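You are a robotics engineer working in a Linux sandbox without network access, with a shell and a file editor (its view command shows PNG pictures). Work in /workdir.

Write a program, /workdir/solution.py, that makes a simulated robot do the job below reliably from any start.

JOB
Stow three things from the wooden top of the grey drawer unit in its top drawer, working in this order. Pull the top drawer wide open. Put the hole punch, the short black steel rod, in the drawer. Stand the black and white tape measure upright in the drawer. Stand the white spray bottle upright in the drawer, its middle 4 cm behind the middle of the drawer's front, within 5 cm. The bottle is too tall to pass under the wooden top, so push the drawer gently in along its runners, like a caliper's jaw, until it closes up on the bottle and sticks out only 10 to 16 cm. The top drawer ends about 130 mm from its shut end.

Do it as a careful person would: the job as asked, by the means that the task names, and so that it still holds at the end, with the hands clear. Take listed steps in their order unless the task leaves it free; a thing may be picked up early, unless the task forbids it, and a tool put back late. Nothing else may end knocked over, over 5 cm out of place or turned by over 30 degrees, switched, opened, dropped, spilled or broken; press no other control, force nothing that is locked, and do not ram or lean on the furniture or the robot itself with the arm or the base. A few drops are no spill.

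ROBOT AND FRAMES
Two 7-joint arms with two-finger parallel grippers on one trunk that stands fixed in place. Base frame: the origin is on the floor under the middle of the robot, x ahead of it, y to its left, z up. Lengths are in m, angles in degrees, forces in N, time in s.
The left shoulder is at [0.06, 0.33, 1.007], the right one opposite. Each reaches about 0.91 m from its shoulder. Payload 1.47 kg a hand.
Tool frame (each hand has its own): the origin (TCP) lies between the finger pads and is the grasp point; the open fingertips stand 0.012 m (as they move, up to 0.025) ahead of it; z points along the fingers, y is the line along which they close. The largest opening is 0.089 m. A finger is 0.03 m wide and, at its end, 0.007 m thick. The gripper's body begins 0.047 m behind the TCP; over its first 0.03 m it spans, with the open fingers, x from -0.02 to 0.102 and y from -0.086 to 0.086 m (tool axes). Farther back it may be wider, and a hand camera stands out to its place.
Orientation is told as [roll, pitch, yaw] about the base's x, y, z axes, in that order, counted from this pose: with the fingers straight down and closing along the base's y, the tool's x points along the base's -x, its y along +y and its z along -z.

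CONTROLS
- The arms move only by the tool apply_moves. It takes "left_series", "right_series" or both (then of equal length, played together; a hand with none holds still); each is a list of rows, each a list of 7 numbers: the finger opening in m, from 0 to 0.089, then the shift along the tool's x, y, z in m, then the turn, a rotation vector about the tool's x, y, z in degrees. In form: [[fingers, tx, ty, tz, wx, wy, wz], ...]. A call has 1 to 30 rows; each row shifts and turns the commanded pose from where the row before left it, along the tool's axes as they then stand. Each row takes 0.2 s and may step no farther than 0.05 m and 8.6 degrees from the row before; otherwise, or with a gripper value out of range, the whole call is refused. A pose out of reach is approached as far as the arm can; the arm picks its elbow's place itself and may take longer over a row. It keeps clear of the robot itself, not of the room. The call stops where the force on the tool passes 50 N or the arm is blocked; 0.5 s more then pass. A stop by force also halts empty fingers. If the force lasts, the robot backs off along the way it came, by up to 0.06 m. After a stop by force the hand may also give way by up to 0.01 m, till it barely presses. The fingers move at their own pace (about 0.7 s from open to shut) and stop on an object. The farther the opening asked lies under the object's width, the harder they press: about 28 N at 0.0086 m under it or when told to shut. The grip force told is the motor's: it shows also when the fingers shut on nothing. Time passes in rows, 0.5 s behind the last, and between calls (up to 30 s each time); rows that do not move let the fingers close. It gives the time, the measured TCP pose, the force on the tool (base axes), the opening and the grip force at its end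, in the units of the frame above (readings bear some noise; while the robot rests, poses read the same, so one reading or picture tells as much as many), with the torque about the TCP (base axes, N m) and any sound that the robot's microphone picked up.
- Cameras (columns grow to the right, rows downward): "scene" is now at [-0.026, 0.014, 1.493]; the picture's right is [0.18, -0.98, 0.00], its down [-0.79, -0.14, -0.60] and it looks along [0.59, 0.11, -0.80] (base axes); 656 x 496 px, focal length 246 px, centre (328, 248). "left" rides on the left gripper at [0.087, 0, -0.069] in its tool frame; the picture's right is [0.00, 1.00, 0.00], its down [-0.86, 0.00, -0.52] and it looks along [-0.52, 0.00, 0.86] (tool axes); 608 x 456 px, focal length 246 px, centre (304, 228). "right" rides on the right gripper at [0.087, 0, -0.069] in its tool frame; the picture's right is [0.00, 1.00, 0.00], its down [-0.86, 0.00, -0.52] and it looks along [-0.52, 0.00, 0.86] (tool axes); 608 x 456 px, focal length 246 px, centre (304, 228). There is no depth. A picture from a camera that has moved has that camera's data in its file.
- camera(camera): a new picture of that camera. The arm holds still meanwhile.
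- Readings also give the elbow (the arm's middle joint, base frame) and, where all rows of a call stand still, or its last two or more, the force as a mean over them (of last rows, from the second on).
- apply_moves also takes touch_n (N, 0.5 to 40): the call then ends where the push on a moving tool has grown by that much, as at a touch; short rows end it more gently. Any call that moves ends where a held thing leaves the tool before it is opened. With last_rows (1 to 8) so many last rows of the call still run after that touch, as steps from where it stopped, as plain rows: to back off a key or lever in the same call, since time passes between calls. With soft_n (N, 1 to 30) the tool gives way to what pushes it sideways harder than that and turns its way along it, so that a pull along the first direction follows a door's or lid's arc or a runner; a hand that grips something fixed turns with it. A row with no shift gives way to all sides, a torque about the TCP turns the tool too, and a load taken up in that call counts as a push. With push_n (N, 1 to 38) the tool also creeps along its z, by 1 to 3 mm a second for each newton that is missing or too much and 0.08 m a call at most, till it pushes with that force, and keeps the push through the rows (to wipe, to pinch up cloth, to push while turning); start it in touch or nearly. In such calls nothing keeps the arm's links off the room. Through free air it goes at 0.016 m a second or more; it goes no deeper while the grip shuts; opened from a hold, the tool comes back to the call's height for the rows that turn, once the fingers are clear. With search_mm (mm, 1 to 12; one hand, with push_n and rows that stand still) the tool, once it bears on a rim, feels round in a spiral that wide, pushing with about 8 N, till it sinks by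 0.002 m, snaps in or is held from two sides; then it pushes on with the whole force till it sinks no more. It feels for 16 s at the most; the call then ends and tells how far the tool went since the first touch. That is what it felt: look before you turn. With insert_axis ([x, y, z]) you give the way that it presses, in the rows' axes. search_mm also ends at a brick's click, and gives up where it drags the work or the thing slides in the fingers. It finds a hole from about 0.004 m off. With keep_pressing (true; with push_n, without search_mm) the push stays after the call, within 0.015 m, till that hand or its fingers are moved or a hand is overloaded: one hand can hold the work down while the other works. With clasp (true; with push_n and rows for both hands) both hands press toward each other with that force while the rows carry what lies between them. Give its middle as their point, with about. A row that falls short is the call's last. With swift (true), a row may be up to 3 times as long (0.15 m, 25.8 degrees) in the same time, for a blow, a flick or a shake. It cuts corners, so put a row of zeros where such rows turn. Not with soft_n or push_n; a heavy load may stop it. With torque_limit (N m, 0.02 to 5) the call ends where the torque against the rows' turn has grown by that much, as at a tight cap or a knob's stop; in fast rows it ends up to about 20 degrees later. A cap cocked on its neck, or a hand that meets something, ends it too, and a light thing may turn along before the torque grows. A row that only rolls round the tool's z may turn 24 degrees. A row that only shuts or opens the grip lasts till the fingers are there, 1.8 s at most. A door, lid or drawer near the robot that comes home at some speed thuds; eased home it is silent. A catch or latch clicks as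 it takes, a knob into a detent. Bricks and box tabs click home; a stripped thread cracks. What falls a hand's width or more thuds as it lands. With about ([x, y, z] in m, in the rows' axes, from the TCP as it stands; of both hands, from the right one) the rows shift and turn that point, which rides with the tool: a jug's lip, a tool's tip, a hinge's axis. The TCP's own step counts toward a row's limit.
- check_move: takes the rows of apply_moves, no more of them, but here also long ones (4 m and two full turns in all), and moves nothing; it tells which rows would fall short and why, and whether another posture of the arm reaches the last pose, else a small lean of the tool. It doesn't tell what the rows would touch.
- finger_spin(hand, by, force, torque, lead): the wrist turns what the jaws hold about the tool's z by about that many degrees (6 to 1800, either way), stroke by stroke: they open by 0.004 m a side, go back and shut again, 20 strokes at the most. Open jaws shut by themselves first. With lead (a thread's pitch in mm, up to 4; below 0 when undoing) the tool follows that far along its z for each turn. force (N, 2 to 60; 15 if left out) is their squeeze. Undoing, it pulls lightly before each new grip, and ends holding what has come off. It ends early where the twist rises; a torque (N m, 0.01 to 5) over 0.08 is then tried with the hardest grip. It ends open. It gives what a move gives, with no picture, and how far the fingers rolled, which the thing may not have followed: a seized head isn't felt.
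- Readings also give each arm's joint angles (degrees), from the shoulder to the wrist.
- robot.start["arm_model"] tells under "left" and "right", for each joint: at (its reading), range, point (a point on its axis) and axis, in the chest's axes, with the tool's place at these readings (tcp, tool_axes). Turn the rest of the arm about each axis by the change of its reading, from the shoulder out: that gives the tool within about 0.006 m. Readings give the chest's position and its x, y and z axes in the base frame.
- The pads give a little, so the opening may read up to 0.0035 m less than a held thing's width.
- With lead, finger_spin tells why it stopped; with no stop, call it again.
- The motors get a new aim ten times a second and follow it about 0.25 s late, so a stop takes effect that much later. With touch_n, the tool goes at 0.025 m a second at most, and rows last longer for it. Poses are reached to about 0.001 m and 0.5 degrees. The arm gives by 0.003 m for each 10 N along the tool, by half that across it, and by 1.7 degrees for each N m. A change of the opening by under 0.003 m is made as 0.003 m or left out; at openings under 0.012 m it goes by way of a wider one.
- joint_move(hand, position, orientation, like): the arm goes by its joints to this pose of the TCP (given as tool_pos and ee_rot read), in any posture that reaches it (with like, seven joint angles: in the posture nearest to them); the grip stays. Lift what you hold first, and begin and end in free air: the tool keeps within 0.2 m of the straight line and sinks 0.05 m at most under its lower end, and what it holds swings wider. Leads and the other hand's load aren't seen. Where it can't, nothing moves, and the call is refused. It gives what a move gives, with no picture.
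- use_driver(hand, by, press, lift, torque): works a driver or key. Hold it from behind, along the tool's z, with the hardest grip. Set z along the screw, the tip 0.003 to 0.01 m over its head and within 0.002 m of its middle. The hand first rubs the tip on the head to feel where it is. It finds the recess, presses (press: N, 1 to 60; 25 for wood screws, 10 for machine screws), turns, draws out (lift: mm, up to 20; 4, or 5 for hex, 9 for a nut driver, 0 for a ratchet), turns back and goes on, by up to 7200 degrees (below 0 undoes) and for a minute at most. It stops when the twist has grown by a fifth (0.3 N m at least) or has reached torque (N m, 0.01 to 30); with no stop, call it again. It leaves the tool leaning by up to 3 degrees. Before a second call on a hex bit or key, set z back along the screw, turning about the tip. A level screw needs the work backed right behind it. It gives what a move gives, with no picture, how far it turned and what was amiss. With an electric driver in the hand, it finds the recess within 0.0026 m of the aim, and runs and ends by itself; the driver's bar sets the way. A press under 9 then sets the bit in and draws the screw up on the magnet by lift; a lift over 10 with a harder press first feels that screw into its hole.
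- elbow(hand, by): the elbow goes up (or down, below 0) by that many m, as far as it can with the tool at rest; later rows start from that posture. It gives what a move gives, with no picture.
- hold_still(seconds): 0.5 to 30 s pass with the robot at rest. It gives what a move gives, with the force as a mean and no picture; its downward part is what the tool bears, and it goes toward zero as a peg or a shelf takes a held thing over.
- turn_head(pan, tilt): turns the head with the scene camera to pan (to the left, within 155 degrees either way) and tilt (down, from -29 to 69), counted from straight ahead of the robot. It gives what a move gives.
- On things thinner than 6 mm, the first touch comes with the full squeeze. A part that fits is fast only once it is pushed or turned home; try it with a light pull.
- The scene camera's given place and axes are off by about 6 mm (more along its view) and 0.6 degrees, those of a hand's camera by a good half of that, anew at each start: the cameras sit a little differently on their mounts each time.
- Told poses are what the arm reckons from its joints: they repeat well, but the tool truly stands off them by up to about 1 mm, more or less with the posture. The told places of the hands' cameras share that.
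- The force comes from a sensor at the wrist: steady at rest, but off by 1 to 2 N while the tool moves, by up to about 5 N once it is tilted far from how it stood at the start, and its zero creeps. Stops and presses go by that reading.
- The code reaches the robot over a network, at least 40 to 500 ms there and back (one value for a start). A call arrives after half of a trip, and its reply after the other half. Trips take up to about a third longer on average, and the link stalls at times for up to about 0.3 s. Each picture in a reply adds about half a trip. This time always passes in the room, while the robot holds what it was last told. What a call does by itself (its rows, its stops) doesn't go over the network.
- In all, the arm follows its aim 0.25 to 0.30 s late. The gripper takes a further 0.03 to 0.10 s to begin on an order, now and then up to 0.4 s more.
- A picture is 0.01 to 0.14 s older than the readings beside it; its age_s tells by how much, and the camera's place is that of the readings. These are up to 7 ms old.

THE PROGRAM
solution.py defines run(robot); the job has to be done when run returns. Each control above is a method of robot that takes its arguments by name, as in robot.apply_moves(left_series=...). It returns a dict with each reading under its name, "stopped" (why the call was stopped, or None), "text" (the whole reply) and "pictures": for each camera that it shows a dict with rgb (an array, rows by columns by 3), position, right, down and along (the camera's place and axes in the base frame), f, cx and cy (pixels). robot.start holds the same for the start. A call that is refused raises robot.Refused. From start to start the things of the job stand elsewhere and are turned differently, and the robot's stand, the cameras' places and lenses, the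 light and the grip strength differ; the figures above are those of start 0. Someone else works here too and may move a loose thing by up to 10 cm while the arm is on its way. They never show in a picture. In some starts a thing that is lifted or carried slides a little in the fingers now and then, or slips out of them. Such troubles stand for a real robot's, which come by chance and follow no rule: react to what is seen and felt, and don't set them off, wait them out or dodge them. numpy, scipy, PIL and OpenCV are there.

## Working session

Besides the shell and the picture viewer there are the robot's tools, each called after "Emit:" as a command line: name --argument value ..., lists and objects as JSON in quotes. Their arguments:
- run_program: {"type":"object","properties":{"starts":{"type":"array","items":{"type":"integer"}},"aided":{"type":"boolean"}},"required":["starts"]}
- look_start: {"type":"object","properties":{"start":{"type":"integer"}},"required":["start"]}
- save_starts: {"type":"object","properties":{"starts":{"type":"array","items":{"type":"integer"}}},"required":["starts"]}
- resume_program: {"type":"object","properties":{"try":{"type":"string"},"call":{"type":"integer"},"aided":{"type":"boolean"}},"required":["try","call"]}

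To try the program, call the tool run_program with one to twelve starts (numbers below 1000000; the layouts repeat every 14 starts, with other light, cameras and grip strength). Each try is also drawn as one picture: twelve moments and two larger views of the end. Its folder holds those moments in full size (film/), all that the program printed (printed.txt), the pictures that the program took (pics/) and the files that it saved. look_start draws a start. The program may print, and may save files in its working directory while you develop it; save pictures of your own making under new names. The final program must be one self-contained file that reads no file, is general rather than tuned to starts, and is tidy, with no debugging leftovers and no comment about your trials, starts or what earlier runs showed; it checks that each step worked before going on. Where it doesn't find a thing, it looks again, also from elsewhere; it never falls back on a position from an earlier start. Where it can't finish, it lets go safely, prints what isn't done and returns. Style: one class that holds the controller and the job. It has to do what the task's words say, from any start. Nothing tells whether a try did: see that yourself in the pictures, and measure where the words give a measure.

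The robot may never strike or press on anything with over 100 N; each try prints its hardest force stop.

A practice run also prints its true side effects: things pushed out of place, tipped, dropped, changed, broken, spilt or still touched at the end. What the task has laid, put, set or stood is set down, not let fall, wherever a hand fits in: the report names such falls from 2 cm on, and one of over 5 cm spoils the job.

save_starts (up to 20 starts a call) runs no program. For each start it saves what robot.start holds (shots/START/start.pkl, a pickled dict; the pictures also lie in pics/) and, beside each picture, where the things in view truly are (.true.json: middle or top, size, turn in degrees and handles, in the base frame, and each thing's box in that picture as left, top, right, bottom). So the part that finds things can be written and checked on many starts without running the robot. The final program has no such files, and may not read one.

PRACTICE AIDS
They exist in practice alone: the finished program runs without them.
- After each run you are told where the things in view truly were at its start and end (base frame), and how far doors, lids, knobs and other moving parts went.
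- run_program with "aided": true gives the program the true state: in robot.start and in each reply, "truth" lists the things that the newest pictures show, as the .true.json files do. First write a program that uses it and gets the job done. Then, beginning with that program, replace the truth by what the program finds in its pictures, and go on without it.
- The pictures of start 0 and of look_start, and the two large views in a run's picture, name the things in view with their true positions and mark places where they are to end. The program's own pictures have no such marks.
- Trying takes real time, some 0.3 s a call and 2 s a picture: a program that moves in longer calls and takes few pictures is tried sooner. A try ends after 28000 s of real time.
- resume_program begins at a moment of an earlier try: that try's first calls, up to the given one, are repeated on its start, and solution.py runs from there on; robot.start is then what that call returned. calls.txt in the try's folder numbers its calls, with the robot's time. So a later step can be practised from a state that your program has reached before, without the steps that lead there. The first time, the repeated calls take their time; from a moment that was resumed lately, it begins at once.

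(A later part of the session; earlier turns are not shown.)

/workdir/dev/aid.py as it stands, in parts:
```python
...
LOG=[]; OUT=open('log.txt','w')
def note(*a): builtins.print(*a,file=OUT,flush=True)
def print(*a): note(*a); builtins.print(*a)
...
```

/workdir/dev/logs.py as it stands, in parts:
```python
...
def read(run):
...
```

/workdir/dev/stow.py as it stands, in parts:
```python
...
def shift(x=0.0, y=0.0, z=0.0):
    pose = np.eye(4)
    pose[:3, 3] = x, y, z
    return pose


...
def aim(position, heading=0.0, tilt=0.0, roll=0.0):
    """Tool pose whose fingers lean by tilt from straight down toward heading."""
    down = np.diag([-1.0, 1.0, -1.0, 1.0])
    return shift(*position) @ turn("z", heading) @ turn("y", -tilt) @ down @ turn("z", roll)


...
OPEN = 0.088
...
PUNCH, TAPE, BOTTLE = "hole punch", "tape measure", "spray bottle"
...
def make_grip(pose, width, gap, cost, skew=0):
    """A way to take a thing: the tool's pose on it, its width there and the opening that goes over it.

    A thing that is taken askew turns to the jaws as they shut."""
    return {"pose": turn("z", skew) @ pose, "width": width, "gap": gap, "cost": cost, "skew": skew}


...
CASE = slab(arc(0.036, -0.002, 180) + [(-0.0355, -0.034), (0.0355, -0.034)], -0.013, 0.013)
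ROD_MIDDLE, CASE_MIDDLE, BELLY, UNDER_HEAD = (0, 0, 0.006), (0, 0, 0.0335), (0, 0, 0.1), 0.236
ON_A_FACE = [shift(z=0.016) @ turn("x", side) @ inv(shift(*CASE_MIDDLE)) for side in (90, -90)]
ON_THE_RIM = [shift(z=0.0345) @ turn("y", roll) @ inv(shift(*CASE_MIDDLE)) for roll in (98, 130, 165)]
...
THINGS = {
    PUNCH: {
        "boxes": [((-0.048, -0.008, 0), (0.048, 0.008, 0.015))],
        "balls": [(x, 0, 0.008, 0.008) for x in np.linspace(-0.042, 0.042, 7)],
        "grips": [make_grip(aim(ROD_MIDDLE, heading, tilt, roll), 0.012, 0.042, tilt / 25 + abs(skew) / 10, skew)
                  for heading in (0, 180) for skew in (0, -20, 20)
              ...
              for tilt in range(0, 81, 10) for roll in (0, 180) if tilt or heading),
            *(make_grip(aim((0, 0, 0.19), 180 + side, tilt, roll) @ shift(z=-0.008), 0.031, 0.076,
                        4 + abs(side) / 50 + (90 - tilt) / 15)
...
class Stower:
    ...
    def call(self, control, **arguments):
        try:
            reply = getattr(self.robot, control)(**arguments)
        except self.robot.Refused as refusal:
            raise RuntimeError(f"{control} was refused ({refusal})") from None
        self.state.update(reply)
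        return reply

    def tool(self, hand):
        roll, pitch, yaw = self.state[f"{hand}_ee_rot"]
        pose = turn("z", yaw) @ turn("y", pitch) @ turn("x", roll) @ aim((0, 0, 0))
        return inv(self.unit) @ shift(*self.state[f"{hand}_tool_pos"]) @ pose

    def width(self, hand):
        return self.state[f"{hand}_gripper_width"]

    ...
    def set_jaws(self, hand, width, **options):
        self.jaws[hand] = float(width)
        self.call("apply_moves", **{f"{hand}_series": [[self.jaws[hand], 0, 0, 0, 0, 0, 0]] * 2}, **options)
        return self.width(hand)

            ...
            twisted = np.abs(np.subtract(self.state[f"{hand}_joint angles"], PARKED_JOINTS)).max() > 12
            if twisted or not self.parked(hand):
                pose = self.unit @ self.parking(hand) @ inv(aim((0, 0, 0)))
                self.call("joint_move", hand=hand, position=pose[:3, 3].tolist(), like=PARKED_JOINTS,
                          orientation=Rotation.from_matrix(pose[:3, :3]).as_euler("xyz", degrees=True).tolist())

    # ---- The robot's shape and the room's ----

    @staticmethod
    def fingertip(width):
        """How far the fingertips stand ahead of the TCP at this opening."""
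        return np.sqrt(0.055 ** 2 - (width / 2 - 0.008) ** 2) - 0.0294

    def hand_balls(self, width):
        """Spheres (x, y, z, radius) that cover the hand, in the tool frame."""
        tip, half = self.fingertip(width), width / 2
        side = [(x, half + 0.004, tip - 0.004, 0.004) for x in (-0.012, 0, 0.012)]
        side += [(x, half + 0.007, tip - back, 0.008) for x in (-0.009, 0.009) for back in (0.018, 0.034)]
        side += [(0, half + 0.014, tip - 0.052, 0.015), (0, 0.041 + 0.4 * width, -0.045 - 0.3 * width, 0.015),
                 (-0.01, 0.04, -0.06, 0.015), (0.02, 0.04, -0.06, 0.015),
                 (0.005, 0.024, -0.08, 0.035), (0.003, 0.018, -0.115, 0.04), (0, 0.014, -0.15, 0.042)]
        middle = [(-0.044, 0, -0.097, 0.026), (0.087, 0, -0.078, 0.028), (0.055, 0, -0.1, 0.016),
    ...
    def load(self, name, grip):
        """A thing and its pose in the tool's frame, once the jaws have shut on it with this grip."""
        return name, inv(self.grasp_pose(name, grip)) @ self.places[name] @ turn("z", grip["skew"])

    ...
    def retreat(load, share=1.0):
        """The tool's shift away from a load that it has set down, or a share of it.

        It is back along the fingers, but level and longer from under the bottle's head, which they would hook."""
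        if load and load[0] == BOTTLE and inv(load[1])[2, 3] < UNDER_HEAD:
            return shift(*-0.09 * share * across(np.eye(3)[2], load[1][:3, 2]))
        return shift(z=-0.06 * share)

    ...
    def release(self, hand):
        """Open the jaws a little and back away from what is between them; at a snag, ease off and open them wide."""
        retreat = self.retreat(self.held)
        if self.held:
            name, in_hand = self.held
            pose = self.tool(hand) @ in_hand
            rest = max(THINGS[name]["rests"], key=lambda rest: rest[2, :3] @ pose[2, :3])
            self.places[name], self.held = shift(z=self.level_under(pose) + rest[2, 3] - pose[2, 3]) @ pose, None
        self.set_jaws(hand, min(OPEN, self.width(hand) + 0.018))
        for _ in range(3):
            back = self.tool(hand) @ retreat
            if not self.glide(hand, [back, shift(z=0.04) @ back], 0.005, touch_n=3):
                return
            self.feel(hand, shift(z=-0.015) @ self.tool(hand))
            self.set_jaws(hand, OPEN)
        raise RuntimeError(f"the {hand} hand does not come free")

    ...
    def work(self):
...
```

```bash
cd /workdir/dev; python - <<'E'
s=open('stow.py').read()
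def rep(a,b):
    global s
    assert s.count(a)==1,a
    s=s.replace(a,b)
rep('''ROD_MIDDLE, CASE_MIDDLE, BELLY, UNDER_HEAD = (0, 0, 0.006), (0, 0, 0.0335), (0, 0, 0.1), 0.236
''','''ROD_MIDDLE, CASE_MIDDLE, BELLY, NECK, UNDER_HEAD = (0, 0, 0.006), (0, 0, 0.0335), (0, 0, 0.1), 0.19, 0.236
''')
rep("make_grip(aim((0, 0, 0.19), 180 + side","make_grip(aim((0, 0, NECK), 180 + side")
rep('''    @staticmethod
    def retreat(load, share=1.0):
''','''    @staticmethod
    def by_the_neck(load):
        return load is not None and load[0] == BOTTLE and inv(load[1])[2, 3] < UNDER_HEAD

    def retreat(self, load, share=1.0):
''')
rep('''        if load and load[0] == BOTTLE and inv(load[1])[2, 3] < UNDER_HEAD:
''','''        if self.by_the_neck(load):
''')
rep('''        """Open the jaws a little and back away from what is between them; at a snag, ease off and open them wide."""
        retreat = self.retreat(self.held)
''','''        """Open the jaws a little and back away from what is between them; at a snag, ease off and open them wide.

        If the bottle has sunk so that its head rests on the fingers, they first go down to its neck again."""
        retreat = self.retreat(self.held)
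        sunk = inv(self.held[1])[2, 3] - NECK if self.by_the_neck(self.held) else 0
''')
rep('''        self.set_jaws(hand, min(OPEN, self.width(hand) + 0.018))
        for _ in range(3):
''','''        self.set_jaws(hand, min(OPEN, self.width(hand) + 0.018))
        if sunk > 0.008:
            self.feel(hand, shift(z=-sunk) @ self.tool(hand), 12)
        for _ in range(3):
''')
open('stow.py','w').write(s)
E
cat > slide.py <<'E'

class Slider(Logged):
    """practice only: bottle alone; neck grip or a forced drop first, and an imitated slide in each kind of neck grip"""
    def __init__(self,robot):
        super().__init__(robot)
        self.rng=np.random.default_rng(int(robot.start['pictures']['scene']['rgb'].sum())%100000)
        self.drop=self.rng.uniform(0.8,1.0) if MODE=='drop' else None; self.slides=1; self.firstpick=MODE=='neck'
    def steps_left(self): return {k:v for k,v in super().steps_left().items() if PUNCH not in k and TAPE not in k}
    def plan_pick(self,name,spots):
        if name==BOTTLE and self.firstpick:
            self.firstpick=False; all_=THINGS[BOTTLE]['grips']; THINGS[BOTTLE]['grips']=[g for g in all_ if g['width']>0.03]
            try: p=super().plan_pick(name,spots)
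            finally: THINGS[BOTTLE]['grips']=all_
            if p: return p
        return super().plan_pick(name,spots)
    def feel(self,hand,goal,newtons=3.0):
        if newtons==2.5 and self.slides and self.by_the_neck(self.held):
            self.slides-=1; w=self.width(hand); self.set_jaws(hand,w+0.004); self.set_jaws(hand,0); self.call('hold_still',seconds=0.5); self.call('camera',camera='scene')
            note('Trouble SLIDE',[(t['centre'],t['yaw'],t['tilt']) for t in self.state['truth'] if t['name']==BOTTLE])
            return True
        return super().feel(hand,goal,newtons)
    def glide(self,hand,path,stride=0.035,swing=8.0,**o):
        if self.drop and self.held and self.held[0]==BOTTLE and stride==0.025:
            rows=self.rows(hand,path,stride,swing); k=int(len(rows)*self.drop); w=self.width(hand)
            rows=rows[:k+3]; k=max(0,len(rows)-4)
            for r in rows[k:]: r[0]=min(0.089,w+0.012)
            for b in range(0,len(rows),30): self.call('apply_moves',**{hand+'_series':rows[b:b+30]})
            self.drop=None; note('Trouble DROP',np.round(self.tool(hand)[:3,3],3).tolist())
            self.call('hold_still',seconds=1); self.set_jaws(hand,0)
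            return 'dropped on purpose'
        return super().glide(hand,path,stride,swing,**o)
def run(robot):
    try: Slider(robot).work()
    except Exception: print(traceback.format_exc()[-900:])
    finally: pickle.dump(LOG,open('log.pkl','wb'))
E
awk 'length>120' stow.py; (cat stow.py aid.py; echo "MODE='neck'"; cat slide.py) > ../solution.py; python -c "import ast;ast.parse(open('../solution.py').read())"
```

```text
(no output)
```

Emit:
run_program --starts '[2,10,0,1,3,4,8,13]' --aided true

```text
start 2: the program ran to its end; ended at 1009 s after 538 calls; force stops 0; side effects: none; picture: runs/062_start2/film.png
truly, at the start (base frame, m): top drawer middle [0.775, 0.0, 0.779], slid to 0.0 (shut 0.0, open 0.475); hole punch middle [0.648, -0.003, 0.901], turned 180.0 degrees; tape measure middle [0.792, -0.072, 0.928], turned 158.0 degrees; spray bottle middle [0.716, 0.136, 1.03], turned -93.0 degrees; spray bottle trigger middle [0.718, 0.173, 1.12], turned to -0.0 degrees (shut 0.0, open 20.0)
truly, at the end (base frame, m): top drawer middle [0.661, 0.0, 0.779], slid to 0.1142 (shut 0.0, open 0.475); hole punch middle [0.648, -0.003, 0.901], turned 180.0 degrees; tape measure middle [0.792, -0.072, 0.928], turned 158.0 degrees; spray bottle middle [0.513, -0.003, 0.895], turned -90.0 degrees
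truly, parts that move: top drawer slides from 0 (shut) to 475 (open) mm: 0 at the start, 0 to 394.9 on the way, 114.2 at the end; spray bottle trigger turns from 0 (shut) to 20 (open) degrees: -0 at the start, -0 to -0 on the way, -0 at the end; second drawer slides from 0 (shut) to 475 (open) mm: 0 at the start, 0 to 0 on the way, 0 at the end; third drawer slides from 0 (shut) to 475 (open) mm: 0 at the start, 0 to 0 on the way, 0 at the end
Trouble: the spray bottle did not come to stand where it should.
Not done: pull the drawer wide open.

start 10: the program ran to its end; ended at 1063 s after 517 calls; force stops 0; side effects: none; picture: runs/062_start10/film.png
truly, at the start (base frame, m): top drawer middle [0.775, -0.05, 0.779], slid to 0.0 (shut 0.0, open 0.475); hole punch middle [0.648, -0.053, 0.901], turned 180.0 degrees; tape measure middle [0.754, -0.073, 0.928], turned -89.0 degrees; spray bottle middle [0.709, 0.07, 1.03], turned -108.0 degrees; spray bottle trigger middle [0.72, 0.105, 1.12], turned to -0.0 degrees (shut 0.0, open 20.0)
truly, at the end (base frame, m): top drawer middle [0.65, -0.05, 0.779], slid to 0.1256 (shut 0.0, open 0.475); hole punch middle [0.648, -0.053, 0.901], turned 180.0 degrees; tape measure middle [0.754, -0.073, 0.928], turned -89.0 degrees; spray bottle middle [0.512, -0.053, 0.895], turned -90.0 degrees
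truly, parts that move: top drawer slides from 0 (shut) to 475 (open) mm: 0 at the start, 0 to 395.1 on the way, 125.6 at the end; spray bottle trigger turns from 0 (shut) to 20 (open) degrees: -0 at the start, -0 to -0 on the way, -0 at the end; second drawer slides from 0 (shut) to 475 (open) mm: 0 at the start, 0 to 0 on the way, 0 at the end; third drawer slides from 0 (shut) to 475 (open) mm: 0 at the start, 0 to 0 on the way, 0 at the end
Trouble: the spray bottle slid in the jaws.
Not done: pull the drawer wide open.

start 0: the program ran to its end; ended at 1028 s after 522 calls; force stops 0; side effects: none; picture: runs/062_start0/film.png
truly, at the start (base frame, m): top drawer middle [0.775, -0.05, 0.779], slid to 0.0 (shut 0.0, open 0.475); hole punch middle [0.648, -0.053, 0.901], turned 180.0 degrees; tape measure middle [0.794, -0.032, 0.928], turned 16.0 degrees; spray bottle middle [0.674, 0.178, 1.03], turned 98.0 degrees; spray bottle trigger middle [0.68, 0.142, 1.12], turned to -0.0 degrees (shut 0.0, open 20.0)
truly, at the end (base frame, m): top drawer middle [0.651, -0.05, 0.779], slid to 0.1238 (shut 0.0, open 0.475); hole punch middle [0.648, -0.053, 0.901], turned 180.0 degrees; tape measure middle [0.794, -0.032, 0.928], turned 16.0 degrees; spray bottle middle [0.513, -0.051, 0.895], turned 90.0 degrees; spray bottle trigger middle [0.513, -0.087, 0.986], turned to -0.0 degrees (shut 0.0, open 20.0)
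truly, parts that move: top drawer slides from 0 (shut) to 475 (open) mm: 0 at the start, 0 to 395.5 on the way, 123.8 at the end; spray bottle trigger turns from 0 (shut) to 20 (open) degrees: -0 at the start, -0 to -0 on the way, -0 at the end; second drawer slides from 0 (shut) to 475 (open) mm: 0 at the start, 0 to 0 on the way, 0 at the end; third drawer slides from 0 (shut) to 475 (open) mm: 0 at the start, 0 to 0 on the way, 0 at the end
Trouble: the spray bottle did not come to stand where it should.
Trouble: the spray bottle did not come to stand where it should.
Not done: pull the drawer wide open.

start 1: the program ran to its end; ended at 976 s after 513 calls; force stops 1, the hardest at 50 N; side effects: none; picture: runs/062_start1/film.png
truly, at the start (base frame, m): top drawer middle [0.725, -0.05, 0.779], slid to 0.0 (shut 0.0, open 0.475); hole punch middle [0.598, -0.053, 0.901], turned 180.0 degrees; tape measure middle [0.806, -0.082, 0.928], turned -74.0 degrees; spray bottle middle [0.656, 0.121, 1.03], turned -46.0 degrees; spray bottle trigger middle [0.631, 0.147, 1.12], turned to -0.0 degrees (shut 0.0, open 20.0)
truly, at the end (base frame, m): top drawer middle [0.601, -0.05, 0.779], slid to 0.1243 (shut 0.0, open 0.475); hole punch middle [0.598, -0.053, 0.901], turned 180.0 degrees; tape measure middle [0.806, -0.082, 0.928], turned -74.0 degrees; spray bottle middle [0.462, -0.046, 0.895], turned -90.0 degrees
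truly, parts that move: top drawer slides from 0 (shut) to 475 (open) mm: 0 at the start, 0 to 344.6 on the way, 124.3 at the end; spray bottle trigger turns from 0 (shut) to 20 (open) degrees: -0 at the start, -0 to -0 on the way, -0 at the end; second drawer slides from 0 (shut) to 475 (open) mm: 0 at the start, 0 to 0 on the way, 0 at the end; third drawer slides from 0 (shut) to 475 (open) mm: 0 at the start, 0 to 0 on the way, 0 at the end
Trouble: the spray bottle did not come to stand where it should.
Not done: pull the drawer wide open.

start 3: the program ran to its end; ended at 1034 s after 535 calls; force stops 0; side effects: none; picture: runs/062_start3/film.png
truly, at the start (base frame, m): top drawer middle [0.725, -0.05, 0.779], slid to 0.0 (shut 0.0, open 0.475); hole punch middle [0.598, -0.053, 0.901], turned 180.0 degrees; tape measure middle [0.819, -0.09, 0.928], turned 170.0 degrees; spray bottle middle [0.638, 0.154, 1.03], turned -84.0 degrees; spray bottle trigger middle [0.634, 0.191, 1.12], turned to -0.0 degrees (shut 0.0, open 20.0)
truly, at the end (base frame, m): top drawer middle [0.603, -0.05, 0.779], slid to 0.1226 (shut 0.0, open 0.475); hole punch middle [0.598, -0.053, 0.901], turned 180.0 degrees; tape measure middle [0.819, -0.09, 0.928], turned 170.0 degrees; spray bottle middle [0.463, -0.059, 0.895], turned 90.0 degrees; spray bottle trigger middle [0.462, -0.095, 0.986], turned to -0.0 degrees (shut 0.0, open 20.0)
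truly, parts that move: top drawer slides from 0 (shut) to 475 (open) mm: 0 at the start, 0 to 345.5 on the way, 122.6 at the end; spray bottle trigger turns from 0 (shut) to 20 (open) degrees: -0 at the start, -0 to -0 on the way, -0 at the end; second drawer slides from 0 (shut) to 475 (open) mm: 0 at the start, 0 to 0 on the way, 0 at the end; third drawer slides from 0 (shut) to 475 (open) mm: 0 at the start, 0 to 0 on the way, 0 at the end
Trouble: the spray bottle did not come to stand where it should.
Not done: pull the drawer wide open.

start 4: the program ran to its end; ended at 1046 s after 561 calls; force stops 0; side effects: none; picture: runs/062_start4/film.png
truly, at the start (base frame, m): top drawer middle [0.775, 0.0, 0.779], slid to 0.0 (shut 0.0, open 0.475); hole punch middle [0.648, -0.003, 0.901], turned 180.0 degrees; tape measure middle [0.838, 0.003, 0.928], turned -134.0 degrees; spray bottle middle [0.66, 0.21, 1.03], turned 38.0 degrees; spray bottle trigger middle [0.631, 0.187, 1.12], turned to -0.0 degrees (shut 0.0, open 20.0)
truly, at the end (base frame, m): top drawer middle [0.651, 0.0, 0.779], slid to 0.124 (shut 0.0, open 0.475); hole punch middle [0.648, -0.003, 0.901], turned 180.0 degrees; tape measure middle [0.838, 0.003, 0.928], turned -134.0 degrees; spray bottle middle [0.512, -0.005, 0.895], turned 90.0 degrees
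truly, parts that move: top drawer slides from 0 (shut) to 475 (open) mm: 0 at the start, 0 to 395.2 on the way, 124 at the end; spray bottle trigger turns from 0 (shut) to 20 (open) degrees: -0 at the start, -0 to -0 on the way, -0 at the end; second drawer slides from 0 (shut) to 475 (open) mm: 0 at the start, 0 to 0 on the way, 0 at the end; third drawer slides from 0 (shut) to 475 (open) mm: 0 at the start, 0 to 0 on the way, 0 at the end
Trouble: the spray bottle did not come to stand where it should.
Trouble: the spray bottle slid in the jaws.
Not done: pull the drawer wide open.

start 8: the program ran to its end; ended at 1046 s after 521 calls; force stops 0; side effects: none; picture: runs/062_start8/film.png
truly, at the start (base frame, m): top drawer middle [0.775, -0.1, 0.779], slid to 0.0 (shut 0.0, open 0.475); hole punch middle [0.648, -0.103, 0.901], turned 180.0 degrees; tape measure middle [0.68, -0.246, 0.928], turned 107.0 degrees; spray bottle middle [0.737, -0.039, 1.03], turned 97.0 degrees; spray bottle trigger middle [0.741, -0.075, 1.12], turned to -0.0 degrees (shut 0.0, open 20.0)
truly, at the end (base frame, m): top drawer middle [0.652, -0.1, 0.779], slid to 0.123 (shut 0.0, open 0.475); hole punch middle [0.648, -0.103, 0.901], turned 180.0 degrees; tape measure middle [0.68, -0.246, 0.928], turned 107.0 degrees; spray bottle middle [0.513, -0.105, 0.895], turned 90.0 degrees; spray bottle trigger middle [0.513, -0.142, 0.986], turned to -0.0 degrees (shut 0.0, open 20.0)
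truly, parts that move: top drawer slides from 0 (shut) to 475 (open) mm: 0 at the start, 0 to 394.3 on the way, 123 at the end; spray bottle trigger turns from 0 (shut) to 20 (open) degrees: -0 at the start, -0 to -0 on the way, -0 at the end; second drawer slides from 0 (shut) to 475 (open) mm: 0 at the start, 0 to 0 on the way, 0 at the end; third drawer slides from 0 (shut) to 475 (open) mm: 0 at the start, 0 to 0 on the way, 0 at the end
Trouble: the spray bottle did not come to stand where it should.
Not done: pull the drawer wide open.

start 13: the program ran to its end; ended at 1073 s after 560 calls; force stops 1, the hardest at 50 N; side effects: none; picture: runs/062_start13/film.png
truly, at the start (base frame, m): top drawer middle [0.775, -0.05, 0.779], slid to 0.0 (shut 0.0, open 0.475); hole punch middle [0.648, -0.053, 0.901], turned 180.0 degrees; tape measure middle [0.727, -0.139, 0.928], turned -97.0 degrees; spray bottle middle [0.681, 0.1, 1.03], turned -146.0 degrees; spray bottle trigger middle [0.711, 0.121, 1.12], turned to -0.0 degrees (shut 0.0, open 20.0)
truly, at the end (base frame, m): top drawer middle [0.65, -0.05, 0.779], slid to 0.1247 (shut 0.0, open 0.475); hole punch middle [0.648, -0.053, 0.901], turned 180.0 degrees; tape measure middle [0.727, -0.139, 0.928], turned -97.0 degrees; spray bottle middle [0.512, -0.041, 0.895], turned -90.0 degrees
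truly, parts that move: top drawer slides from 0 (shut) to 475 (open) mm: 0 at the start, 0 to 395 on the way, 124.7 at the end; spray bottle trigger turns from 0 (shut) to 20 (open) degrees: -0 at the start, -0 to -0 on the way, -0 at the end; second drawer slides from 0 (shut) to 475 (open) mm: 0 at the start, 0 to 0 on the way, 0 at the end; third drawer slides from 0 (shut) to 475 (open) mm: 0 at the start, 0 to 0 on the way, 0 at the end
Trouble: the spray bottle did not come to stand where it should.
Not done: pull the drawer wide open.
```

```bash
cd /workdir/runs; for s in 2 10 0 1; do echo "=== $s"; f=062_start$s/log.txt; grep "^PLAN spray" $f | head -2 | cut -c1-150; n=$(grep -n "Trouble SLIDE" $f | head -1 | cut -d: -f1); [ -n "$n" ] && sed -n "$((n-3)),$((n+22))p" $f | grep -v CHECK | sed 's/ M \[[^]]*\]//; s/ q \[[^]]*\] st [0-9.inf]*//' | cut -c1-170; done
```

```text
=== 2
PLAN spray bottle left z [0.82, 0.57, -0.0] x [-0.0, 0.0, 1.0] [0.005, -0.006, 0.19] 0.031 skew 0 cpu 1.1
PLAN spray bottle left z [0.0, 0.0, -1.0] x [0.37, -0.93, 0.0] [0.0, 0.0, 0.255] 0.027 skew 0 cpu 1.5
  116.0 l n6  [-0.105, -0.0067, 0.1097] F [-0.3, -0.4, -7.3] w 0.0307 
  117.0 l n2  [-0.105, -0.0051, 0.1091] F [-0.1, -0.3, -7.6] w 0.0352 
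  118.3 l n2  [-0.1052, -0.0053, 0.109] F [-0.3, -0.3, -2.1] w 0.0352 
Trouble SLIDE [([0.441, -0.021, 0.922], -74.0, 15)]
Trouble: the spray bottle did not come to stand where it should.
  120.7 l n3  [-0.1048, -0.0062, 0.1304] F [-0.3, -0.9, -7.9] w 0.0352 
  121.8 l n2  [-0.1054, -0.0064, 0.1095] F [-0.3, -0.7, -8.1] w 0.0352 
  123.7 l n14 {'touch_n': 2.5} [-0.105, -0.0061, 0.0876] F [-0.1, -0.9, -4.9] w 0.0352 stopped in row 7 (left hand): TOUCH
  125.2 l n2  [-0.105, -0.0063, 0.0875] F [-0.2, -1.3, -1.5] w 0.0531 
  127.2 l n7 {'touch_n': 12} [-0.1047, -0.0058, 0.0566] F [0.3, -1.4, 3.9] w 0.0536 
  132.8 l n27 {'touch_n': 3} [-0.1565, -0.0799, 0.0789] F [-0.5, -0.2, 0.0] w 0.0536 stopped in row 25 (left hand): TOUCH
MOVED 132.8 spray bottle (0.442, -0.019, 0.901, -72.0, 16) -> (0.397, -0.066, 0.897, -74.0, 14)
  134.3 l n4 {'touch_n': 3.0} [-0.1567, -0.0798, 0.0634] F [-0.2, -0.4, 0.2] w 0.0536 
MOVED 134.3 spray bottle (0.397, -0.066, 0.897, -74.0, 14) -> (0.422, -0.057, 0.896, -72.0, 1)
  135.7 l n2  [-0.1567, -0.0798, 0.0634] F [-0.2, -0.4, 0.1] w 0.0883 
  139.6 l n27 {'touch_n': 3} [-0.1828, -0.1165, 0.0634] F [0.0, -0.2, 0.2] w 0.0883 
  143.3 l n12  [-0.2015, 0.1686, 0.2851] F [-0.8, -0.8, 0.3] w 0.0883 
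  146.5 l n12  [-0.2377, 0.3807, 0.3067] F [0.1, -0.3, 0.0] w 0.0883 
  JM left 148.2 [-2.5, -51.9, -16.4, 123.4, 11.0, 92.6, 122.5] None
SURVEY 27 open 0.3943/0.3937 hole @[0.108, 0.001, 0.0] e[0, 3, 0] 2° tilt88 up1.0 | tape @[0.254, -0.073, 0.0] e[2, -2, 0] -2° tilt1 up1.0 | spray@[-0.116, -0.056, -0.135
PLAN spray bottle left z [0.0, 0.0, -1.0] x [0.37, -0.93, 0.0] [0.0, 0.0, 0.255] 0.027 skew 0 cpu 1.5
  156.8 l n12  [-0.185, 0.1863, 0.2675] F [0.0, -0.3, 0.0] w 0.0715 
  160.1 l n12  [-0.1299, -0.0074, 0.2292] F [-0.1, -0.1, 0.0] w 0.0715 
  161.5 l n3  [-0.1164, -0.0558, 0.2205] F [-0.4, -0.3, 0.2] w 0.0715 
=== 10
PLAN spray bottle left z [0.93, 0.31, -0.17] x [0.16, 0.06, 0.98] [0.005, -0.006, 0.191] 0.031 skew 0 cpu 0.7
PLAN spray bottle right z [0.24, 0.6, -0.77] x [0.28, 0.71, 0.64] [0.01, -0.0, 0.259] 0.027 skew 0 cpu 1.1
Trouble: the spray bottle slid in the jaws.
  120.5 l n2  [0.1629, 0.121, 0.2167] F [0.2, 0.0, -5.6] w 0.0344 
  121.8 l n2  [0.1624, 0.1214, 0.2167] F [0.1, -0.2, 0.1] w 0.0335 
Trouble SLIDE [([0.704, 0.061, 1.034], -109.0, 8)]
  125.0 l n2  [0.1621, 0.1216, 0.2159] F [0.0, 0.5, -4.7] w 0.0512 
  126.9 l n6 {'touch_n': 12} [0.1623, 0.1209, 0.1913] F [-0.6, -1.0, 1.9] w 0.0516 
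  134.0 l n28 {'touch_n': 3} [0.0796, 0.0838, 0.2308] F [0.1, 0.7, 0.2] w 0.0512 
MOVED 134.0 spray bottle (0.706, 0.058, 1.034, -107.0, 8) -> (0.697, 0.043, 1.03, -112.0, 0)
  137.5 l n12  [-0.1065, 0.2417, 0.2434] F [0.0, 0.5, 0.2] w 0.0884 
  140.6 l n12  [-0.2129, 0.3947, 0.2922] F [0.4, -0.3, 0.7] w 0.0884 
  142.1 l n3  [-0.2398, 0.4335, 0.3047] F [-0.2, 0.9, 0.7] w 0.0884 
SURVEY 27 open 0.3960/0.3951 hole @[0.108, 0.001, 0.0] e[0, 0, 0] 2° tilt88 up1.0 | tape @[0.214, -0.02, 0.0] e[0, -1, 1] 0° tilt1 up1.0 | spray@[0.158, 0.089, 0.0] e[2, 
PLAN spray bottle right z [0.24, 0.6, -0.77] x [0.28, 0.71, 0.64] [0.01, -0.0, 0.259] 0.027 skew 0 cpu 1.1
  151.7 r n12  [-0.0735, -0.1717, 0.3189] F [-0.4, 0.1, -0.1] w 0.0721 
  154.9 r n12  [0.0915, -0.019, 0.3314] F [-0.4, 0.2, 0.3] w 0.0721 
  156.4 r n3  [0.1328, 0.0192, 0.334] F [0.2, 0.3, 0.1] w 0.0721 
INSPECT 30 spray@[0.156, 0.091, 0.0] e[0, -3, 0] 0° tilt0 up1.0 sc 400.3 ag 0.78 mv 3 before [2, -5, 0] 0° tilt0 up1.0
  159.0 r n3  [0.1406, 0.0519, 0.2977] F [-0.5, -0.1, 1.0] w 0.0721 
INSPECT 33 spray@[0.156, 0.093, 0.0] e[0, -1, 0] 0° tilt0 up1.0 sc 409.3 ag 0.75 mv 2 before [0, -3, 0] 0° tilt0 up1.0
  161.4 r n2  [0.1412, 0.0541, 0.2968] F [-0.3, 0.1, 0.7] w 0.0721 
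  164.2 r n10 {'touch_n': 3.0} [0.1523, 0.0847, 0.2585] F [-0.3, 0.3, 0.5] w 0.0721 
INSPECT 36 spray@[0.156, 0.095, 0.0] e[0, 1, 0] 0° tilt0 up1.0 sc 425.2 ag 0.71 mv 2 before [0, -1, 0] 0° tilt0 up1.0
  166.9 r n2  [0.1523, 0.0844, 0.2587] F [-0.9, 0.2, 0.5] w 0.024 
  169.2 r n4  [0.1525, 0.0849, 0.284] F [-0.3, 0.2, -7.5] w 0.024 
LOAD 39 spray@[0.154, 0.089, 0.028] e[-1, -4, 2] 0° tilt0 up1.0 seen tilt 1.4 sc 391.4 ag 0.77 mv 6 nominal [1, 1, -1] 0° tilt0 up1.0
  176.6 r n21  [-0.0698, -0.0103, 0.283] F [-0.3, 0.3, -7.4] w 0.024 
=== 0
PLAN spray bottle left z [0.15, -0.97, -0.17] x [0.03, -0.17, 0.98] [0.008, -0.0, 0.191] 0.031 skew 0 cpu 0.4
PLAN spray bottle left z [-0.0, 0.0, -1.0] x [-0.5, -0.87, -0.0] [0.0, 0.0, 0.255] 0.027 skew 0 cpu 1.6
  119.3 l n6  [-0.0962, 0.0073, 0.1116] F [2.4, -1.1, -10.0] w 0.0313 
  120.5 l n2  [-0.0965, 0.0071, 0.1116] F [2.0, -0.8, -2.1] w 0.0347 
  122.0 l n2  [-0.0968, 0.0073, 0.1114] F [1.7, -0.1, -2.1] w 0.0245 
Trouble SLIDE [([0.44, -0.04, 0.896], 60.0, 2)]
Trouble: the spray bottle did not come to stand where it should.
  124.6 l n3  [-0.0963, 0.0074, 0.1311] F [2.5, -0.8, -10.6] w 0.0241 
  125.5 l n1  [-0.0961, 0.0064, 0.1127] F [2.3, -1.3, -6.8] w 0.0241 
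  126.5 l n15 {'touch_n': 2.5} [-0.0963, 0.0067, 0.1126] F [2.5, -1.6, -6.4] w 0.0241 stopped in row 2 (left hand): TOUCH
  127.6 l n15 {'touch_n': 2.5} [-0.0963, 0.0064, 0.1125] F [2.5, -1.5, -7.1] w 0.0241 stopped in row 2 (left hand): TOUCH
  128.7 l n15 {'touch_n': 2.5} [-0.0966, 0.0066, 0.1124] F [2.6, -1.5, -7.0] w 0.0241 stopped in row 2 (left hand): TOUCH
  129.7 l n15 {'touch_n': 2.5} [-0.0967, 0.0063, 0.1123] F [2.7, -1.3, -6.8] w 0.0241 stopped in row 2 (left hand): TOUCH
Trouble: the spray bottle did not come to stand where it should.
  131.0 l n2  [-0.0967, 0.0069, 0.1124] F [2.6, -1.2, -2.2] w 0.0415 
  137.2 l n28 {'touch_n': 3} [-0.0511, 0.0854, 0.1533] F [2.8, -1.2, -2.6] w 0.0415 
  140.6 l n12  [-0.151, 0.2347, 0.2549] F [1.7, -0.4, -0.4] w 0.0881 
  143.7 l n12  [-0.2002, 0.309, 0.3054] F [-0.3, 0.7, 1.2] w 0.0881 
  146.7 l n12  [-0.2269, 0.3891, 0.3056] F [0.5, 0.4, -0.2] w 0.0881 
  148.6 l n6  [-0.24, 0.4292, 0.3055] F [0.7, 0.5, 0.6] w 0.0881 
  JM left 152.8 [-2.0, -52.2, -16.7, 123.6, 10.7, 92.4, 122.8] None
SURVEY 27 open 0.3956/0.3948 hole @[0.107, 0.004, 0.0] e[-1, 8, 0] 2° tilt88 up1.0 | tape @[0.255, 0.018, 0.0] e[1, 1, 0] 0° tilt1 up1.0 | spray@[-0.101, 0.004, -0.135] e
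PLAN spray bottle left z [-0.0, 0.0, -1.0] x [-0.5, -0.87, -0.0] [0.0, 0.0, 0.255] 0.027 skew 0 cpu 1.6
  161.9 l n12  [-0.193, 0.2869, 0.2768] F [0.9, 0.8, -0.9] w 0.0721 
  164.9 l n12  [-0.1471, 0.1452, 0.2485] F [-0.1, 0.4, 0.3] w 0.0721 
  168.0 l n12  [-0.1005, 0.004, 0.2193] F [-0.1, 0.2, 0.2] w 0.0721 
INSPECT 30 spray@[-0.1, 0.004, -0.135] e[-1, -1, 0] -0° tilt0 up1.0 sc 183.7 ag 0.76 mv 1 before [-2, -1, 0] 1° tilt0 up1.0
  170.2 l n3  [-0.0991, 0.0027, 0.171] F [-0.1, 0.6, 0.3] w 0.0721 
=== 1
PLAN spray bottle right z [0.07, 0.98, -0.17] x [0.01, 0.17, 0.98] [0.005, -0.006, 0.191] 0.031 skew 0 cpu 0.4
PLAN spray bottle left z [0.0, 0.0, -1.0] x [0.92, -0.4, 0.0] [0.0, 0.0, 0.255] 0.027 skew 0 cpu 1.5
  117.6 r n6  [-0.0965, -0.0076, 0.1116] F [0.0, -0.2, -7.8] w 0.0308 
  118.5 r n2  [-0.0969, -0.0073, 0.1094] F [0.0, 0.0, -8.1] w 0.0389 stopped in row 1 (right hand): the force on the tool passed its limit at 50 N (the readings are from
  119.8 r n2  [-0.0969, -0.007, 0.1101] F [0.1, -0.1, -2.1] w 0.0347 
Trouble SLIDE [([0.403, -0.055, 0.926], -17.0, 13)]
Trouble: the spray bottle did not come to stand where it should.
  122.2 r n3  [-0.097, -0.0078, 0.131] F [0.0, 0.0, -8.3] w 0.0347 
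  123.0 r n1  [-0.0968, -0.0076, 0.1115] F [0.0, 0.0, -7.6] w 0.0347 
  125.1 r n15 {'touch_n': 2.5} [-0.0965, -0.0075, 0.0853] F [0.4, 0.1, -5.4] w 0.0344 stopped in row 8 (right hand): TOUCH
  126.3 r n2  [-0.0964, -0.0074, 0.0842] F [-0.1, -0.2, -6.1] w 0.0521 
MOVED 126.3 spray bottle (0.404, -0.056, 0.901, -17.0, 13) -> (0.41, -0.054, 0.9, -17.0, 11)
  128.4 r n7 {'touch_n': 12} [-0.096, -0.0085, 0.0562] F [2.2, -0.1, 3.1] w 0.0529 
MOVED 128.4 spray bottle (0.41, -0.054, 0.9, -17.0, 11) -> (0.408, -0.064, 0.897, -20.0, 3)
  134.6 r n28 {'touch_n': 3} [-0.0581, -0.0906, 0.0957] F [0.0, 0.1, -0.3] w 0.0521 
MOVED 134.6 spray bottle (0.408, -0.064, 0.897, -20.0, 3) -> (0.416, -0.067, 0.895, -25.0, 0)
  137.9 r n12  [-0.1528, -0.2498, 0.2362] F [-0.2, -0.1, -0.4] w 0.0879 
  140.9 r n12  [-0.2003, -0.3298, 0.3068] F [0.0, -0.3, 0.0] w 0.0879 
  144.0 r n12  [-0.1931, -0.3294, 0.3064] F [-0.2, -0.3, -0.1] w 0.0879 
  145.8 r n6  [-0.1904, -0.3295, 0.3064] F [0.1, -0.2, -0.3] w 0.0879 
  JM right 148.6 [-2.1, -52.0, -16.6, 123.4, 10.8, 92.5, 122.7] None
SURVEY 27 open 0.3455/0.3446 hole @[0.106, 0.003, 0.0] e[-2, 6, 0] 1° tilt88 up1.0 | tape @[0.314, -0.031, 0.0] e[-2, 1, 0] -1° tilt1 up1.0 | spray@[-0.07, -0.017, -0.135
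PLAN spray bottle left z [0.0, 0.0, -1.0] x [0.92, -0.4, 0.0] [0.0, 0.0, 0.255] 0.027 skew 0 cpu 1.5
  157.3 l n12  [-0.1362, 0.2313, 0.2671] F [-0.9, -0.2, -0.2] w 0.072 
  160.3 l n12  [-0.0824, 0.0328, 0.2301] F [0.1, -0.1, 0.4] w 0.072 
  161.7 l n3  [-0.0696, -0.0168, 0.22] F [0.2, -0.2, 0.2] w 0.072 
INSPECT 30 spray@[-0.07, -0.017, -0.135] e[1, 1, 0] 1° tilt0 up1.0 sc 218.1 ag 0.79 mv 0 before [1, 1, 0] 1° tilt0 up1.0
  163.7 l n3  [-0.0689, -0.0169, 0.1699] F [0.3, -0.2, 0.3] w 0.072 
```

```bash
cd /workdir/runs; for s in 1 13; do echo "=== $s"; f=062_start$s/log.txt; grep -n "stopped" $f | grep -v TOUCH | cut -c1-260; done; for s in 3 4 8 13; do echo "=== $s"; f=062_start$s/log.txt; grep "^PLAN spray" $f | head -2 | cut -c1-150; n=$(grep -n "Trouble SLIDE" $f | head -1 | cut -d: -f1); [ -n "$n" ] && sed -n "$((n-3)),$((n+18))p" $f | grep -v CHECK | sed 's/ M \[[^]]*\]//; s/ q \[[^]]*\] st [0-9.inf]*//' | cut -c1-170; done
```

```text
=== 1
56:  118.5 r n2  [-0.0969, -0.0073, 0.1094] F [0.0, 0.0, -8.1] M [0.05, 0.21, 0.02] w 0.0389 q [20, 7, -14, 127, 70, 97, -138] st 0.0 stopped in row 1 (right hand): the force on the tool passed its limit at 50 N (the readings are from
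=== 13
55:  119.4 r n2  [-0.0646, -0.0033, 0.1081] F [0.1, 0.4, -7.7] M [0.2, -0.09, -0.09] w 0.0359 q [13, 40, -7, 79, 60, 121, -134] st 0.0 stopped in row 1 (right hand): the force on the tool passed its limit at 50 N (the readings are from
=== 3
PLAN spray bottle left z [0.74, 0.65, -0.17] x [0.13, 0.12, 0.98] [0.005, -0.006, 0.191] 0.031 skew 0 cpu 2.0
PLAN spray bottle left z [0.0, 0.0, -1.0] x [-0.59, -0.8, 0.0] [0.0, 0.0, 0.255] 0.027 skew 0 cpu 1.6
  131.6 l n6  [-0.0637, 0.0053, 0.1108] F [0.6, 0.1, -9.0] w 0.0308 
  133.4 l n2  [-0.0634, 0.0052, 0.1102] F [1.1, 0.3, -3.3] w 0.0361 
  134.5 l n2  [-0.0634, 0.0051, 0.1098] F [1.1, 0.3, -3.3] w 0.0361 
Trouble SLIDE [([0.424, -0.027, 0.925], 94.0, 20)]
Trouble: the spray bottle did not come to stand where it should.
  137.2 l n3  [-0.0626, 0.005, 0.1311] F [1.1, 0.5, -10.0] w 0.0361 
  138.3 l n1  [-0.0631, 0.0043, 0.112] F [0.9, 0.4, -9.6] w 0.0361 
  140.5 l n15 {'touch_n': 2.5} [-0.0624, 0.0044, 0.0864] F [1.1, 0.0, -6.7] w 0.0361 stopped in row 7 (left hand): TOUCH
  141.8 l n2  [-0.0624, 0.0043, 0.0868] F [0.9, 0.7, -1.2] w 0.0545 
  143.9 l n7 {'touch_n': 12} [-0.0635, 0.0048, 0.055] F [0.9, 0.8, -1.3] w 0.0545 
  148.3 l n28 {'touch_n': 3} [-0.0039, 0.0558, 0.056] F [1.0, 1.0, -1.0] w 0.0545 stopped in row 19 (left hand): TOUCH
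MOVED 148.3 spray bottle (0.427, -0.032, 0.901, 96.0, 21) -> (0.466, 0.007, 0.897, 80.0, 15)
  149.3 l n4 {'touch_n': 3.0} [-0.004, 0.0554, 0.0557] F [0.2, 0.5, -2.0] w 0.0545 stopped in row 2 (left hand): TOUCH
  150.6 l n2  [-0.0033, 0.0549, 0.0561] F [1.4, 1.6, -0.9] w 0.0876 
MOVED 150.6 spray bottle (0.466, 0.006, 0.897, 81.0, 15) -> (0.45, 0.013, 0.897, 56.0, 6)
  156.8 l n27 {'touch_n': 3} [0.0653, 0.1131, 0.0959] F [1.2, 0.2, -1.4] w 0.0876 
MOVED 156.8 spray bottle (0.45, 0.013, 0.897, 56.0, 6) -> (0.441, 0.024, 0.895, 54.0, 0)
  ELBOW left 158.3 [171.9, -67.2, -141.4, 45.5, 34.8, 116.4, -111.3] [0.3479, 0.3379, 1.0832] None
  161.6 l n12  [0.0158, 0.1747, 0.1348] F [0.7, 0.2, 0.0] w 0.0876 
  164.7 l n12  [-0.033, 0.2354, 0.1751] F [0.3, -0.4, 0.0] w 0.0876 
  167.8 l n12  [-0.0815, 0.2962, 0.2144] F [0.5, 0.2, 0.0] w 0.0876 
  170.9 l n12  [-0.1909, 0.4342, 0.3035] F [0.4, 0.2, -0.1] w 0.0876 
=== 4
PLAN spray bottle left z [0.01, -0.98, -0.17] x [0.0, -0.17, 0.98] [0.005, 0.006, 0.191] 0.031 skew 0 cpu 0.4
PLAN spray bottle left z [0.0, 0.0, -1.0] x [-0.15, -0.99, 0.0] [0.0, 0.0, 0.255] 0.027 skew 0 cpu 1.6
  116.5 l n6  [-0.0972, 0.0069, 0.1111] F [0.8, 0.1, -7.8] w 0.0312 
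  117.9 l n2  [-0.097, 0.0066, 0.11] F [0.5, 0.3, -7.7] w 0.0356 
  119.1 l n2  [-0.0973, 0.0073, 0.1099] F [0.2, -0.2, -1.6] w 0.0356 
Trouble SLIDE [([0.461, 0.01, 0.926], 7.0, 18)]
Trouble: the spray bottle did not come to stand where it should.
  121.5 l n3  [-0.0979, 0.0068, 0.1314] F [-1.8, -0.6, -8.8] w 0.0356 
  122.3 l n1  [-0.0966, 0.0078, 0.1121] F [0.6, -0.4, -7.6] w 0.0356 
  124.4 l n15 {'touch_n': 2.5} [-0.098, 0.0061, 0.0857] F [0.4, -0.7, -5.4] w 0.0356 stopped in row 8 (left hand): TOUCH
  125.6 l n2  [-0.0973, 0.0063, 0.0857] F [0.8, -0.1, 0.5] w 0.0528 
  127.6 l n7 {'touch_n': 12} [-0.0971, 0.0067, 0.0553] F [1.0, 0.1, 0.4] w 0.0532 
  133.4 l n28 {'touch_n': 3} [-0.0584, 0.0888, 0.0766] F [1.3, 0.2, 0.7] w 0.0532 stopped in row 26 (left hand): TOUCH
MOVED 133.4 spray bottle (0.458, 0.011, 0.901, 7.0, 19) -> (0.489, 0.062, 0.897, 51.0, 7)
  134.8 l n4 {'touch_n': 3.0} [-0.0585, 0.0882, 0.061] F [0.9, 0.0, 1.0] w 0.0532 
MOVED 134.8 spray bottle (0.489, 0.062, 0.897, 51.0, 7) -> (0.488, 0.066, 0.897, 51.0, 8)
  136.2 l n2  [-0.0593, 0.0883, 0.0599] F [0.4, 0.1, -3.2] w 0.0884 
MOVED 136.2 spray bottle (0.488, 0.066, 0.897, 51.0, 8) -> (0.5, 0.057, 0.896, 59.0, 1)
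  137.6 l n27 {'touch_n': 3} [-0.0539, 0.0996, 0.0604] F [0.5, 0.6, -2.3] w 0.0884 stopped in row 4 (left hand): TOUCH
MOVED 137.6 spray bottle (0.5, 0.057, 0.896, 59.0, 1) -> (0.509, 0.063, 0.896, 78.0, 2)
  139.0 l n4 {'touch_n': 3.0} [-0.0537, 0.1, 0.0555] F [1.3, 0.3, 0.7] w 0.0884 stopped in row 4 (left hand): TOUCH
  140.0 l n2  [-0.0537, 0.1, 0.0555] F [1.4, 0.3, 0.9] w 0.0884 
  146.0 l n27 {'touch_n': 3} [-0.0158, 0.1803, 0.0942] F [0.1, -0.1, 0.1] w 0.088 
  149.2 l n12  [-0.1383, 0.3121, 0.2346] F [0.3, 0.3, 0.0] w 0.088 
=== 8
PLAN spray bottle right z [0.81, -0.56, -0.17] x [0.14, -0.1, 0.98] [0.005, 0.006, 0.191] 0.031 skew 0 cpu 0.5
PLAN spray bottle left z [0.0, 0.0, -1.0] x [0.76, -0.65, 0.0] [0.0, 0.0, 0.255] 0.027 skew 0 cpu 1.7
  123.3 r n6  [-0.076, 0.006, 0.1116] F [0.4, 0.4, -7.0] w 0.0308 
  125.1 r n2  [-0.0762, 0.0051, 0.1105] F [0.6, 0.1, -1.2] w 0.0356 
  126.2 r n2  [-0.0763, 0.005, 0.11] F [0.3, 0.5, -1.0] w 0.0356 
Trouble SLIDE [([0.468, -0.081, 0.925], 88.0, 15)]
Trouble: the spray bottle did not come to stand where it should.
  129.0 r n3  [-0.0755, 0.0059, 0.1317] F [0.9, 0.9, -7.2] w 0.0356 
  130.2 r n2  [-0.0762, 0.0053, 0.111] F [0.8, 0.2, -7.6] w 0.0356 
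  132.3 r n14 {'touch_n': 2.5} [-0.0757, 0.0063, 0.0859] F [0.8, 0.2, -5.1] w 0.0353 stopped in row 7 (right hand): TOUCH
  133.8 r n2  [-0.0756, 0.0063, 0.0855] F [0.5, 0.1, -2.4] w 0.0527 
  135.9 r n7 {'touch_n': 12} [-0.0757, 0.0067, 0.0557] F [0.8, 0.8, 1.2] w 0.0527 
MOVED 135.9 spray bottle (0.468, -0.078, 0.901, 85.0, 15) -> (0.467, -0.083, 0.901, 85.0, 17)
  141.8 r n28 {'touch_n': 3} [-0.1455, 0.0648, 0.0772] F [-0.3, 0.5, -0.7] w 0.0527 stopped in row 26 (right hand): TOUCH
MOVED 141.8 spray bottle (0.467, -0.083, 0.901, 85.0, 17) -> (0.447, -0.042, 0.895, 137.0, 0)
  143.2 r n4 {'touch_n': 3.0} [-0.145, 0.0636, 0.0618] F [0.5, 0.0, 0.7] w 0.0527 
  144.8 r n2  [-0.1446, 0.0645, 0.0618] F [0.5, -0.1, 0.7] w 0.088 
  151.0 r n28 {'touch_n': 3} [-0.2136, 0.1224, 0.1019] F [0.3, 0.3, 0.2] w 0.088 
  154.4 r n12  [-0.2309, -0.1436, 0.2376] F [0.7, 0.6, -0.3] w 0.088 
  156.4 r n6  [-0.2394, -0.2771, 0.307] F [0.2, 0.1, -0.4] w 0.088 
  JM right 157.7 [-2.2, -52.1, -16.7, 123.5, 10.7, 92.6, 122.5] None
SURVEY 27 open 0.3944/0.3937 hole @[0.108, -0.001, 0.0] e[-1, 0, -1] 2° tilt88 up1.0 | tape @[0.14, -0.147, 0.0] e[-1, -3, -1] 2° tilt1 up1.0 | spray@[-0.093, 0.061, -0.1
PLAN spray bottle left z [0.0, 0.0, -1.0] x [0.76, -0.65, 0.0] [0.0, 0.0, 0.255] 0.027 skew 0 cpu 1.7
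  167.3 l n12  [-0.1742, 0.2946, 0.2677] F [-0.6, 0.3, 0.3] w 0.072 
=== 13
PLAN spray bottle right z [-0.02, 0.98, -0.17] x [-0.0, 0.17, 0.98] [0.005, 0.006, 0.191] 0.031 skew 0 cpu 0.6
PLAN spray bottle right z [-0.0, 0.01, -1.0] x [-0.06, 1.0, 0.01] [0.0, 0.0, 0.255] 0.027 skew 0 cpu 1.6
  118.2 r n6  [-0.0642, -0.0047, 0.1102] F [0.5, -0.1, -7.8] w 0.0312 
  119.4 r n2  [-0.0646, -0.0033, 0.1081] F [0.1, 0.4, -7.7] w 0.0359 stopped in row 1 (right hand): the force on the tool passed its limit at 50 N (the readings are from
  120.6 r n2  [-0.0645, -0.0039, 0.1081] F [0.7, 0.2, -1.8] w 0.0352 
Trouble SLIDE [([0.471, -0.066, 0.923], -103.0, 13)]
Trouble: the spray bottle did not come to stand where it should.
  123.1 r n3  [-0.0637, -0.0038, 0.1297] F [0.4, 0.0, -7.8] w 0.0348 
  124.0 r n1  [-0.0647, -0.004, 0.1119] F [0.2, -0.4, -7.6] w 0.0348 
  126.1 r n15 {'touch_n': 2.5} [-0.0641, -0.0038, 0.0855] F [0.6, 0.4, -5.0] w 0.0348 stopped in row 7 (right hand): TOUCH
  127.3 r n2  [-0.0641, -0.004, 0.0857] F [0.4, -0.3, 0.2] w 0.0524 
MOVED 127.3 spray bottle (0.471, -0.066, 0.901, -103.0, 13) -> (0.475, -0.063, 0.901, -103.0, 15)
  129.4 r n7 {'touch_n': 12} [-0.0647, -0.0047, 0.055] F [0.2, -0.5, 0.8] w 0.0524 
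  135.0 r n28 {'touch_n': 3} [0.0044, -0.0627, 0.074] F [0.5, 0.0, 0.4] w 0.0528 stopped in row 25 (right hand): TOUCH
MOVED 135.0 spray bottle (0.472, -0.063, 0.901, -103.0, 14) -> (0.517, -0.101, 0.896, -85.0, 18)
  136.5 r n4 {'touch_n': 3.0} [0.0047, -0.0627, 0.0587] F [0.5, 0.2, -0.3] w 0.0528 
  137.7 r n2  [0.0047, -0.0627, 0.0587] F [0.2, 0.1, 0.0] w 0.0876 
  140.0 r n27 {'touch_n': 3} [0.0328, -0.0861, 0.0594] F [1.0, 0.2, 0.5] w 0.0876 
  ELBOW right 141.5 [-1.2, 79.7, 2.0, 19.6, 62.8, 135.8, -115.1] [0.358, -0.334, 1.0082] None
  144.7 r n12  [-0.0195, -0.1336, 0.1059] F [-1.0, -1.1, -0.1] w 0.0876 
  147.7 r n12  [-0.0712, -0.1808, 0.1523] F [-0.4, -0.5, -0.2] w 0.0876 
  150.8 r n12  [-0.1228, -0.2276, 0.1997] F [-0.2, -0.1, -0.2] w 0.0876 
  153.8 r n12  [-0.2399, -0.3336, 0.3043] F [-0.5, -0.7, -0.3] w 0.0876 
  JM right 155.5 [-2.1, -51.9, -16.5, 123.3, 10.6, 92.6, 122.7] None
```

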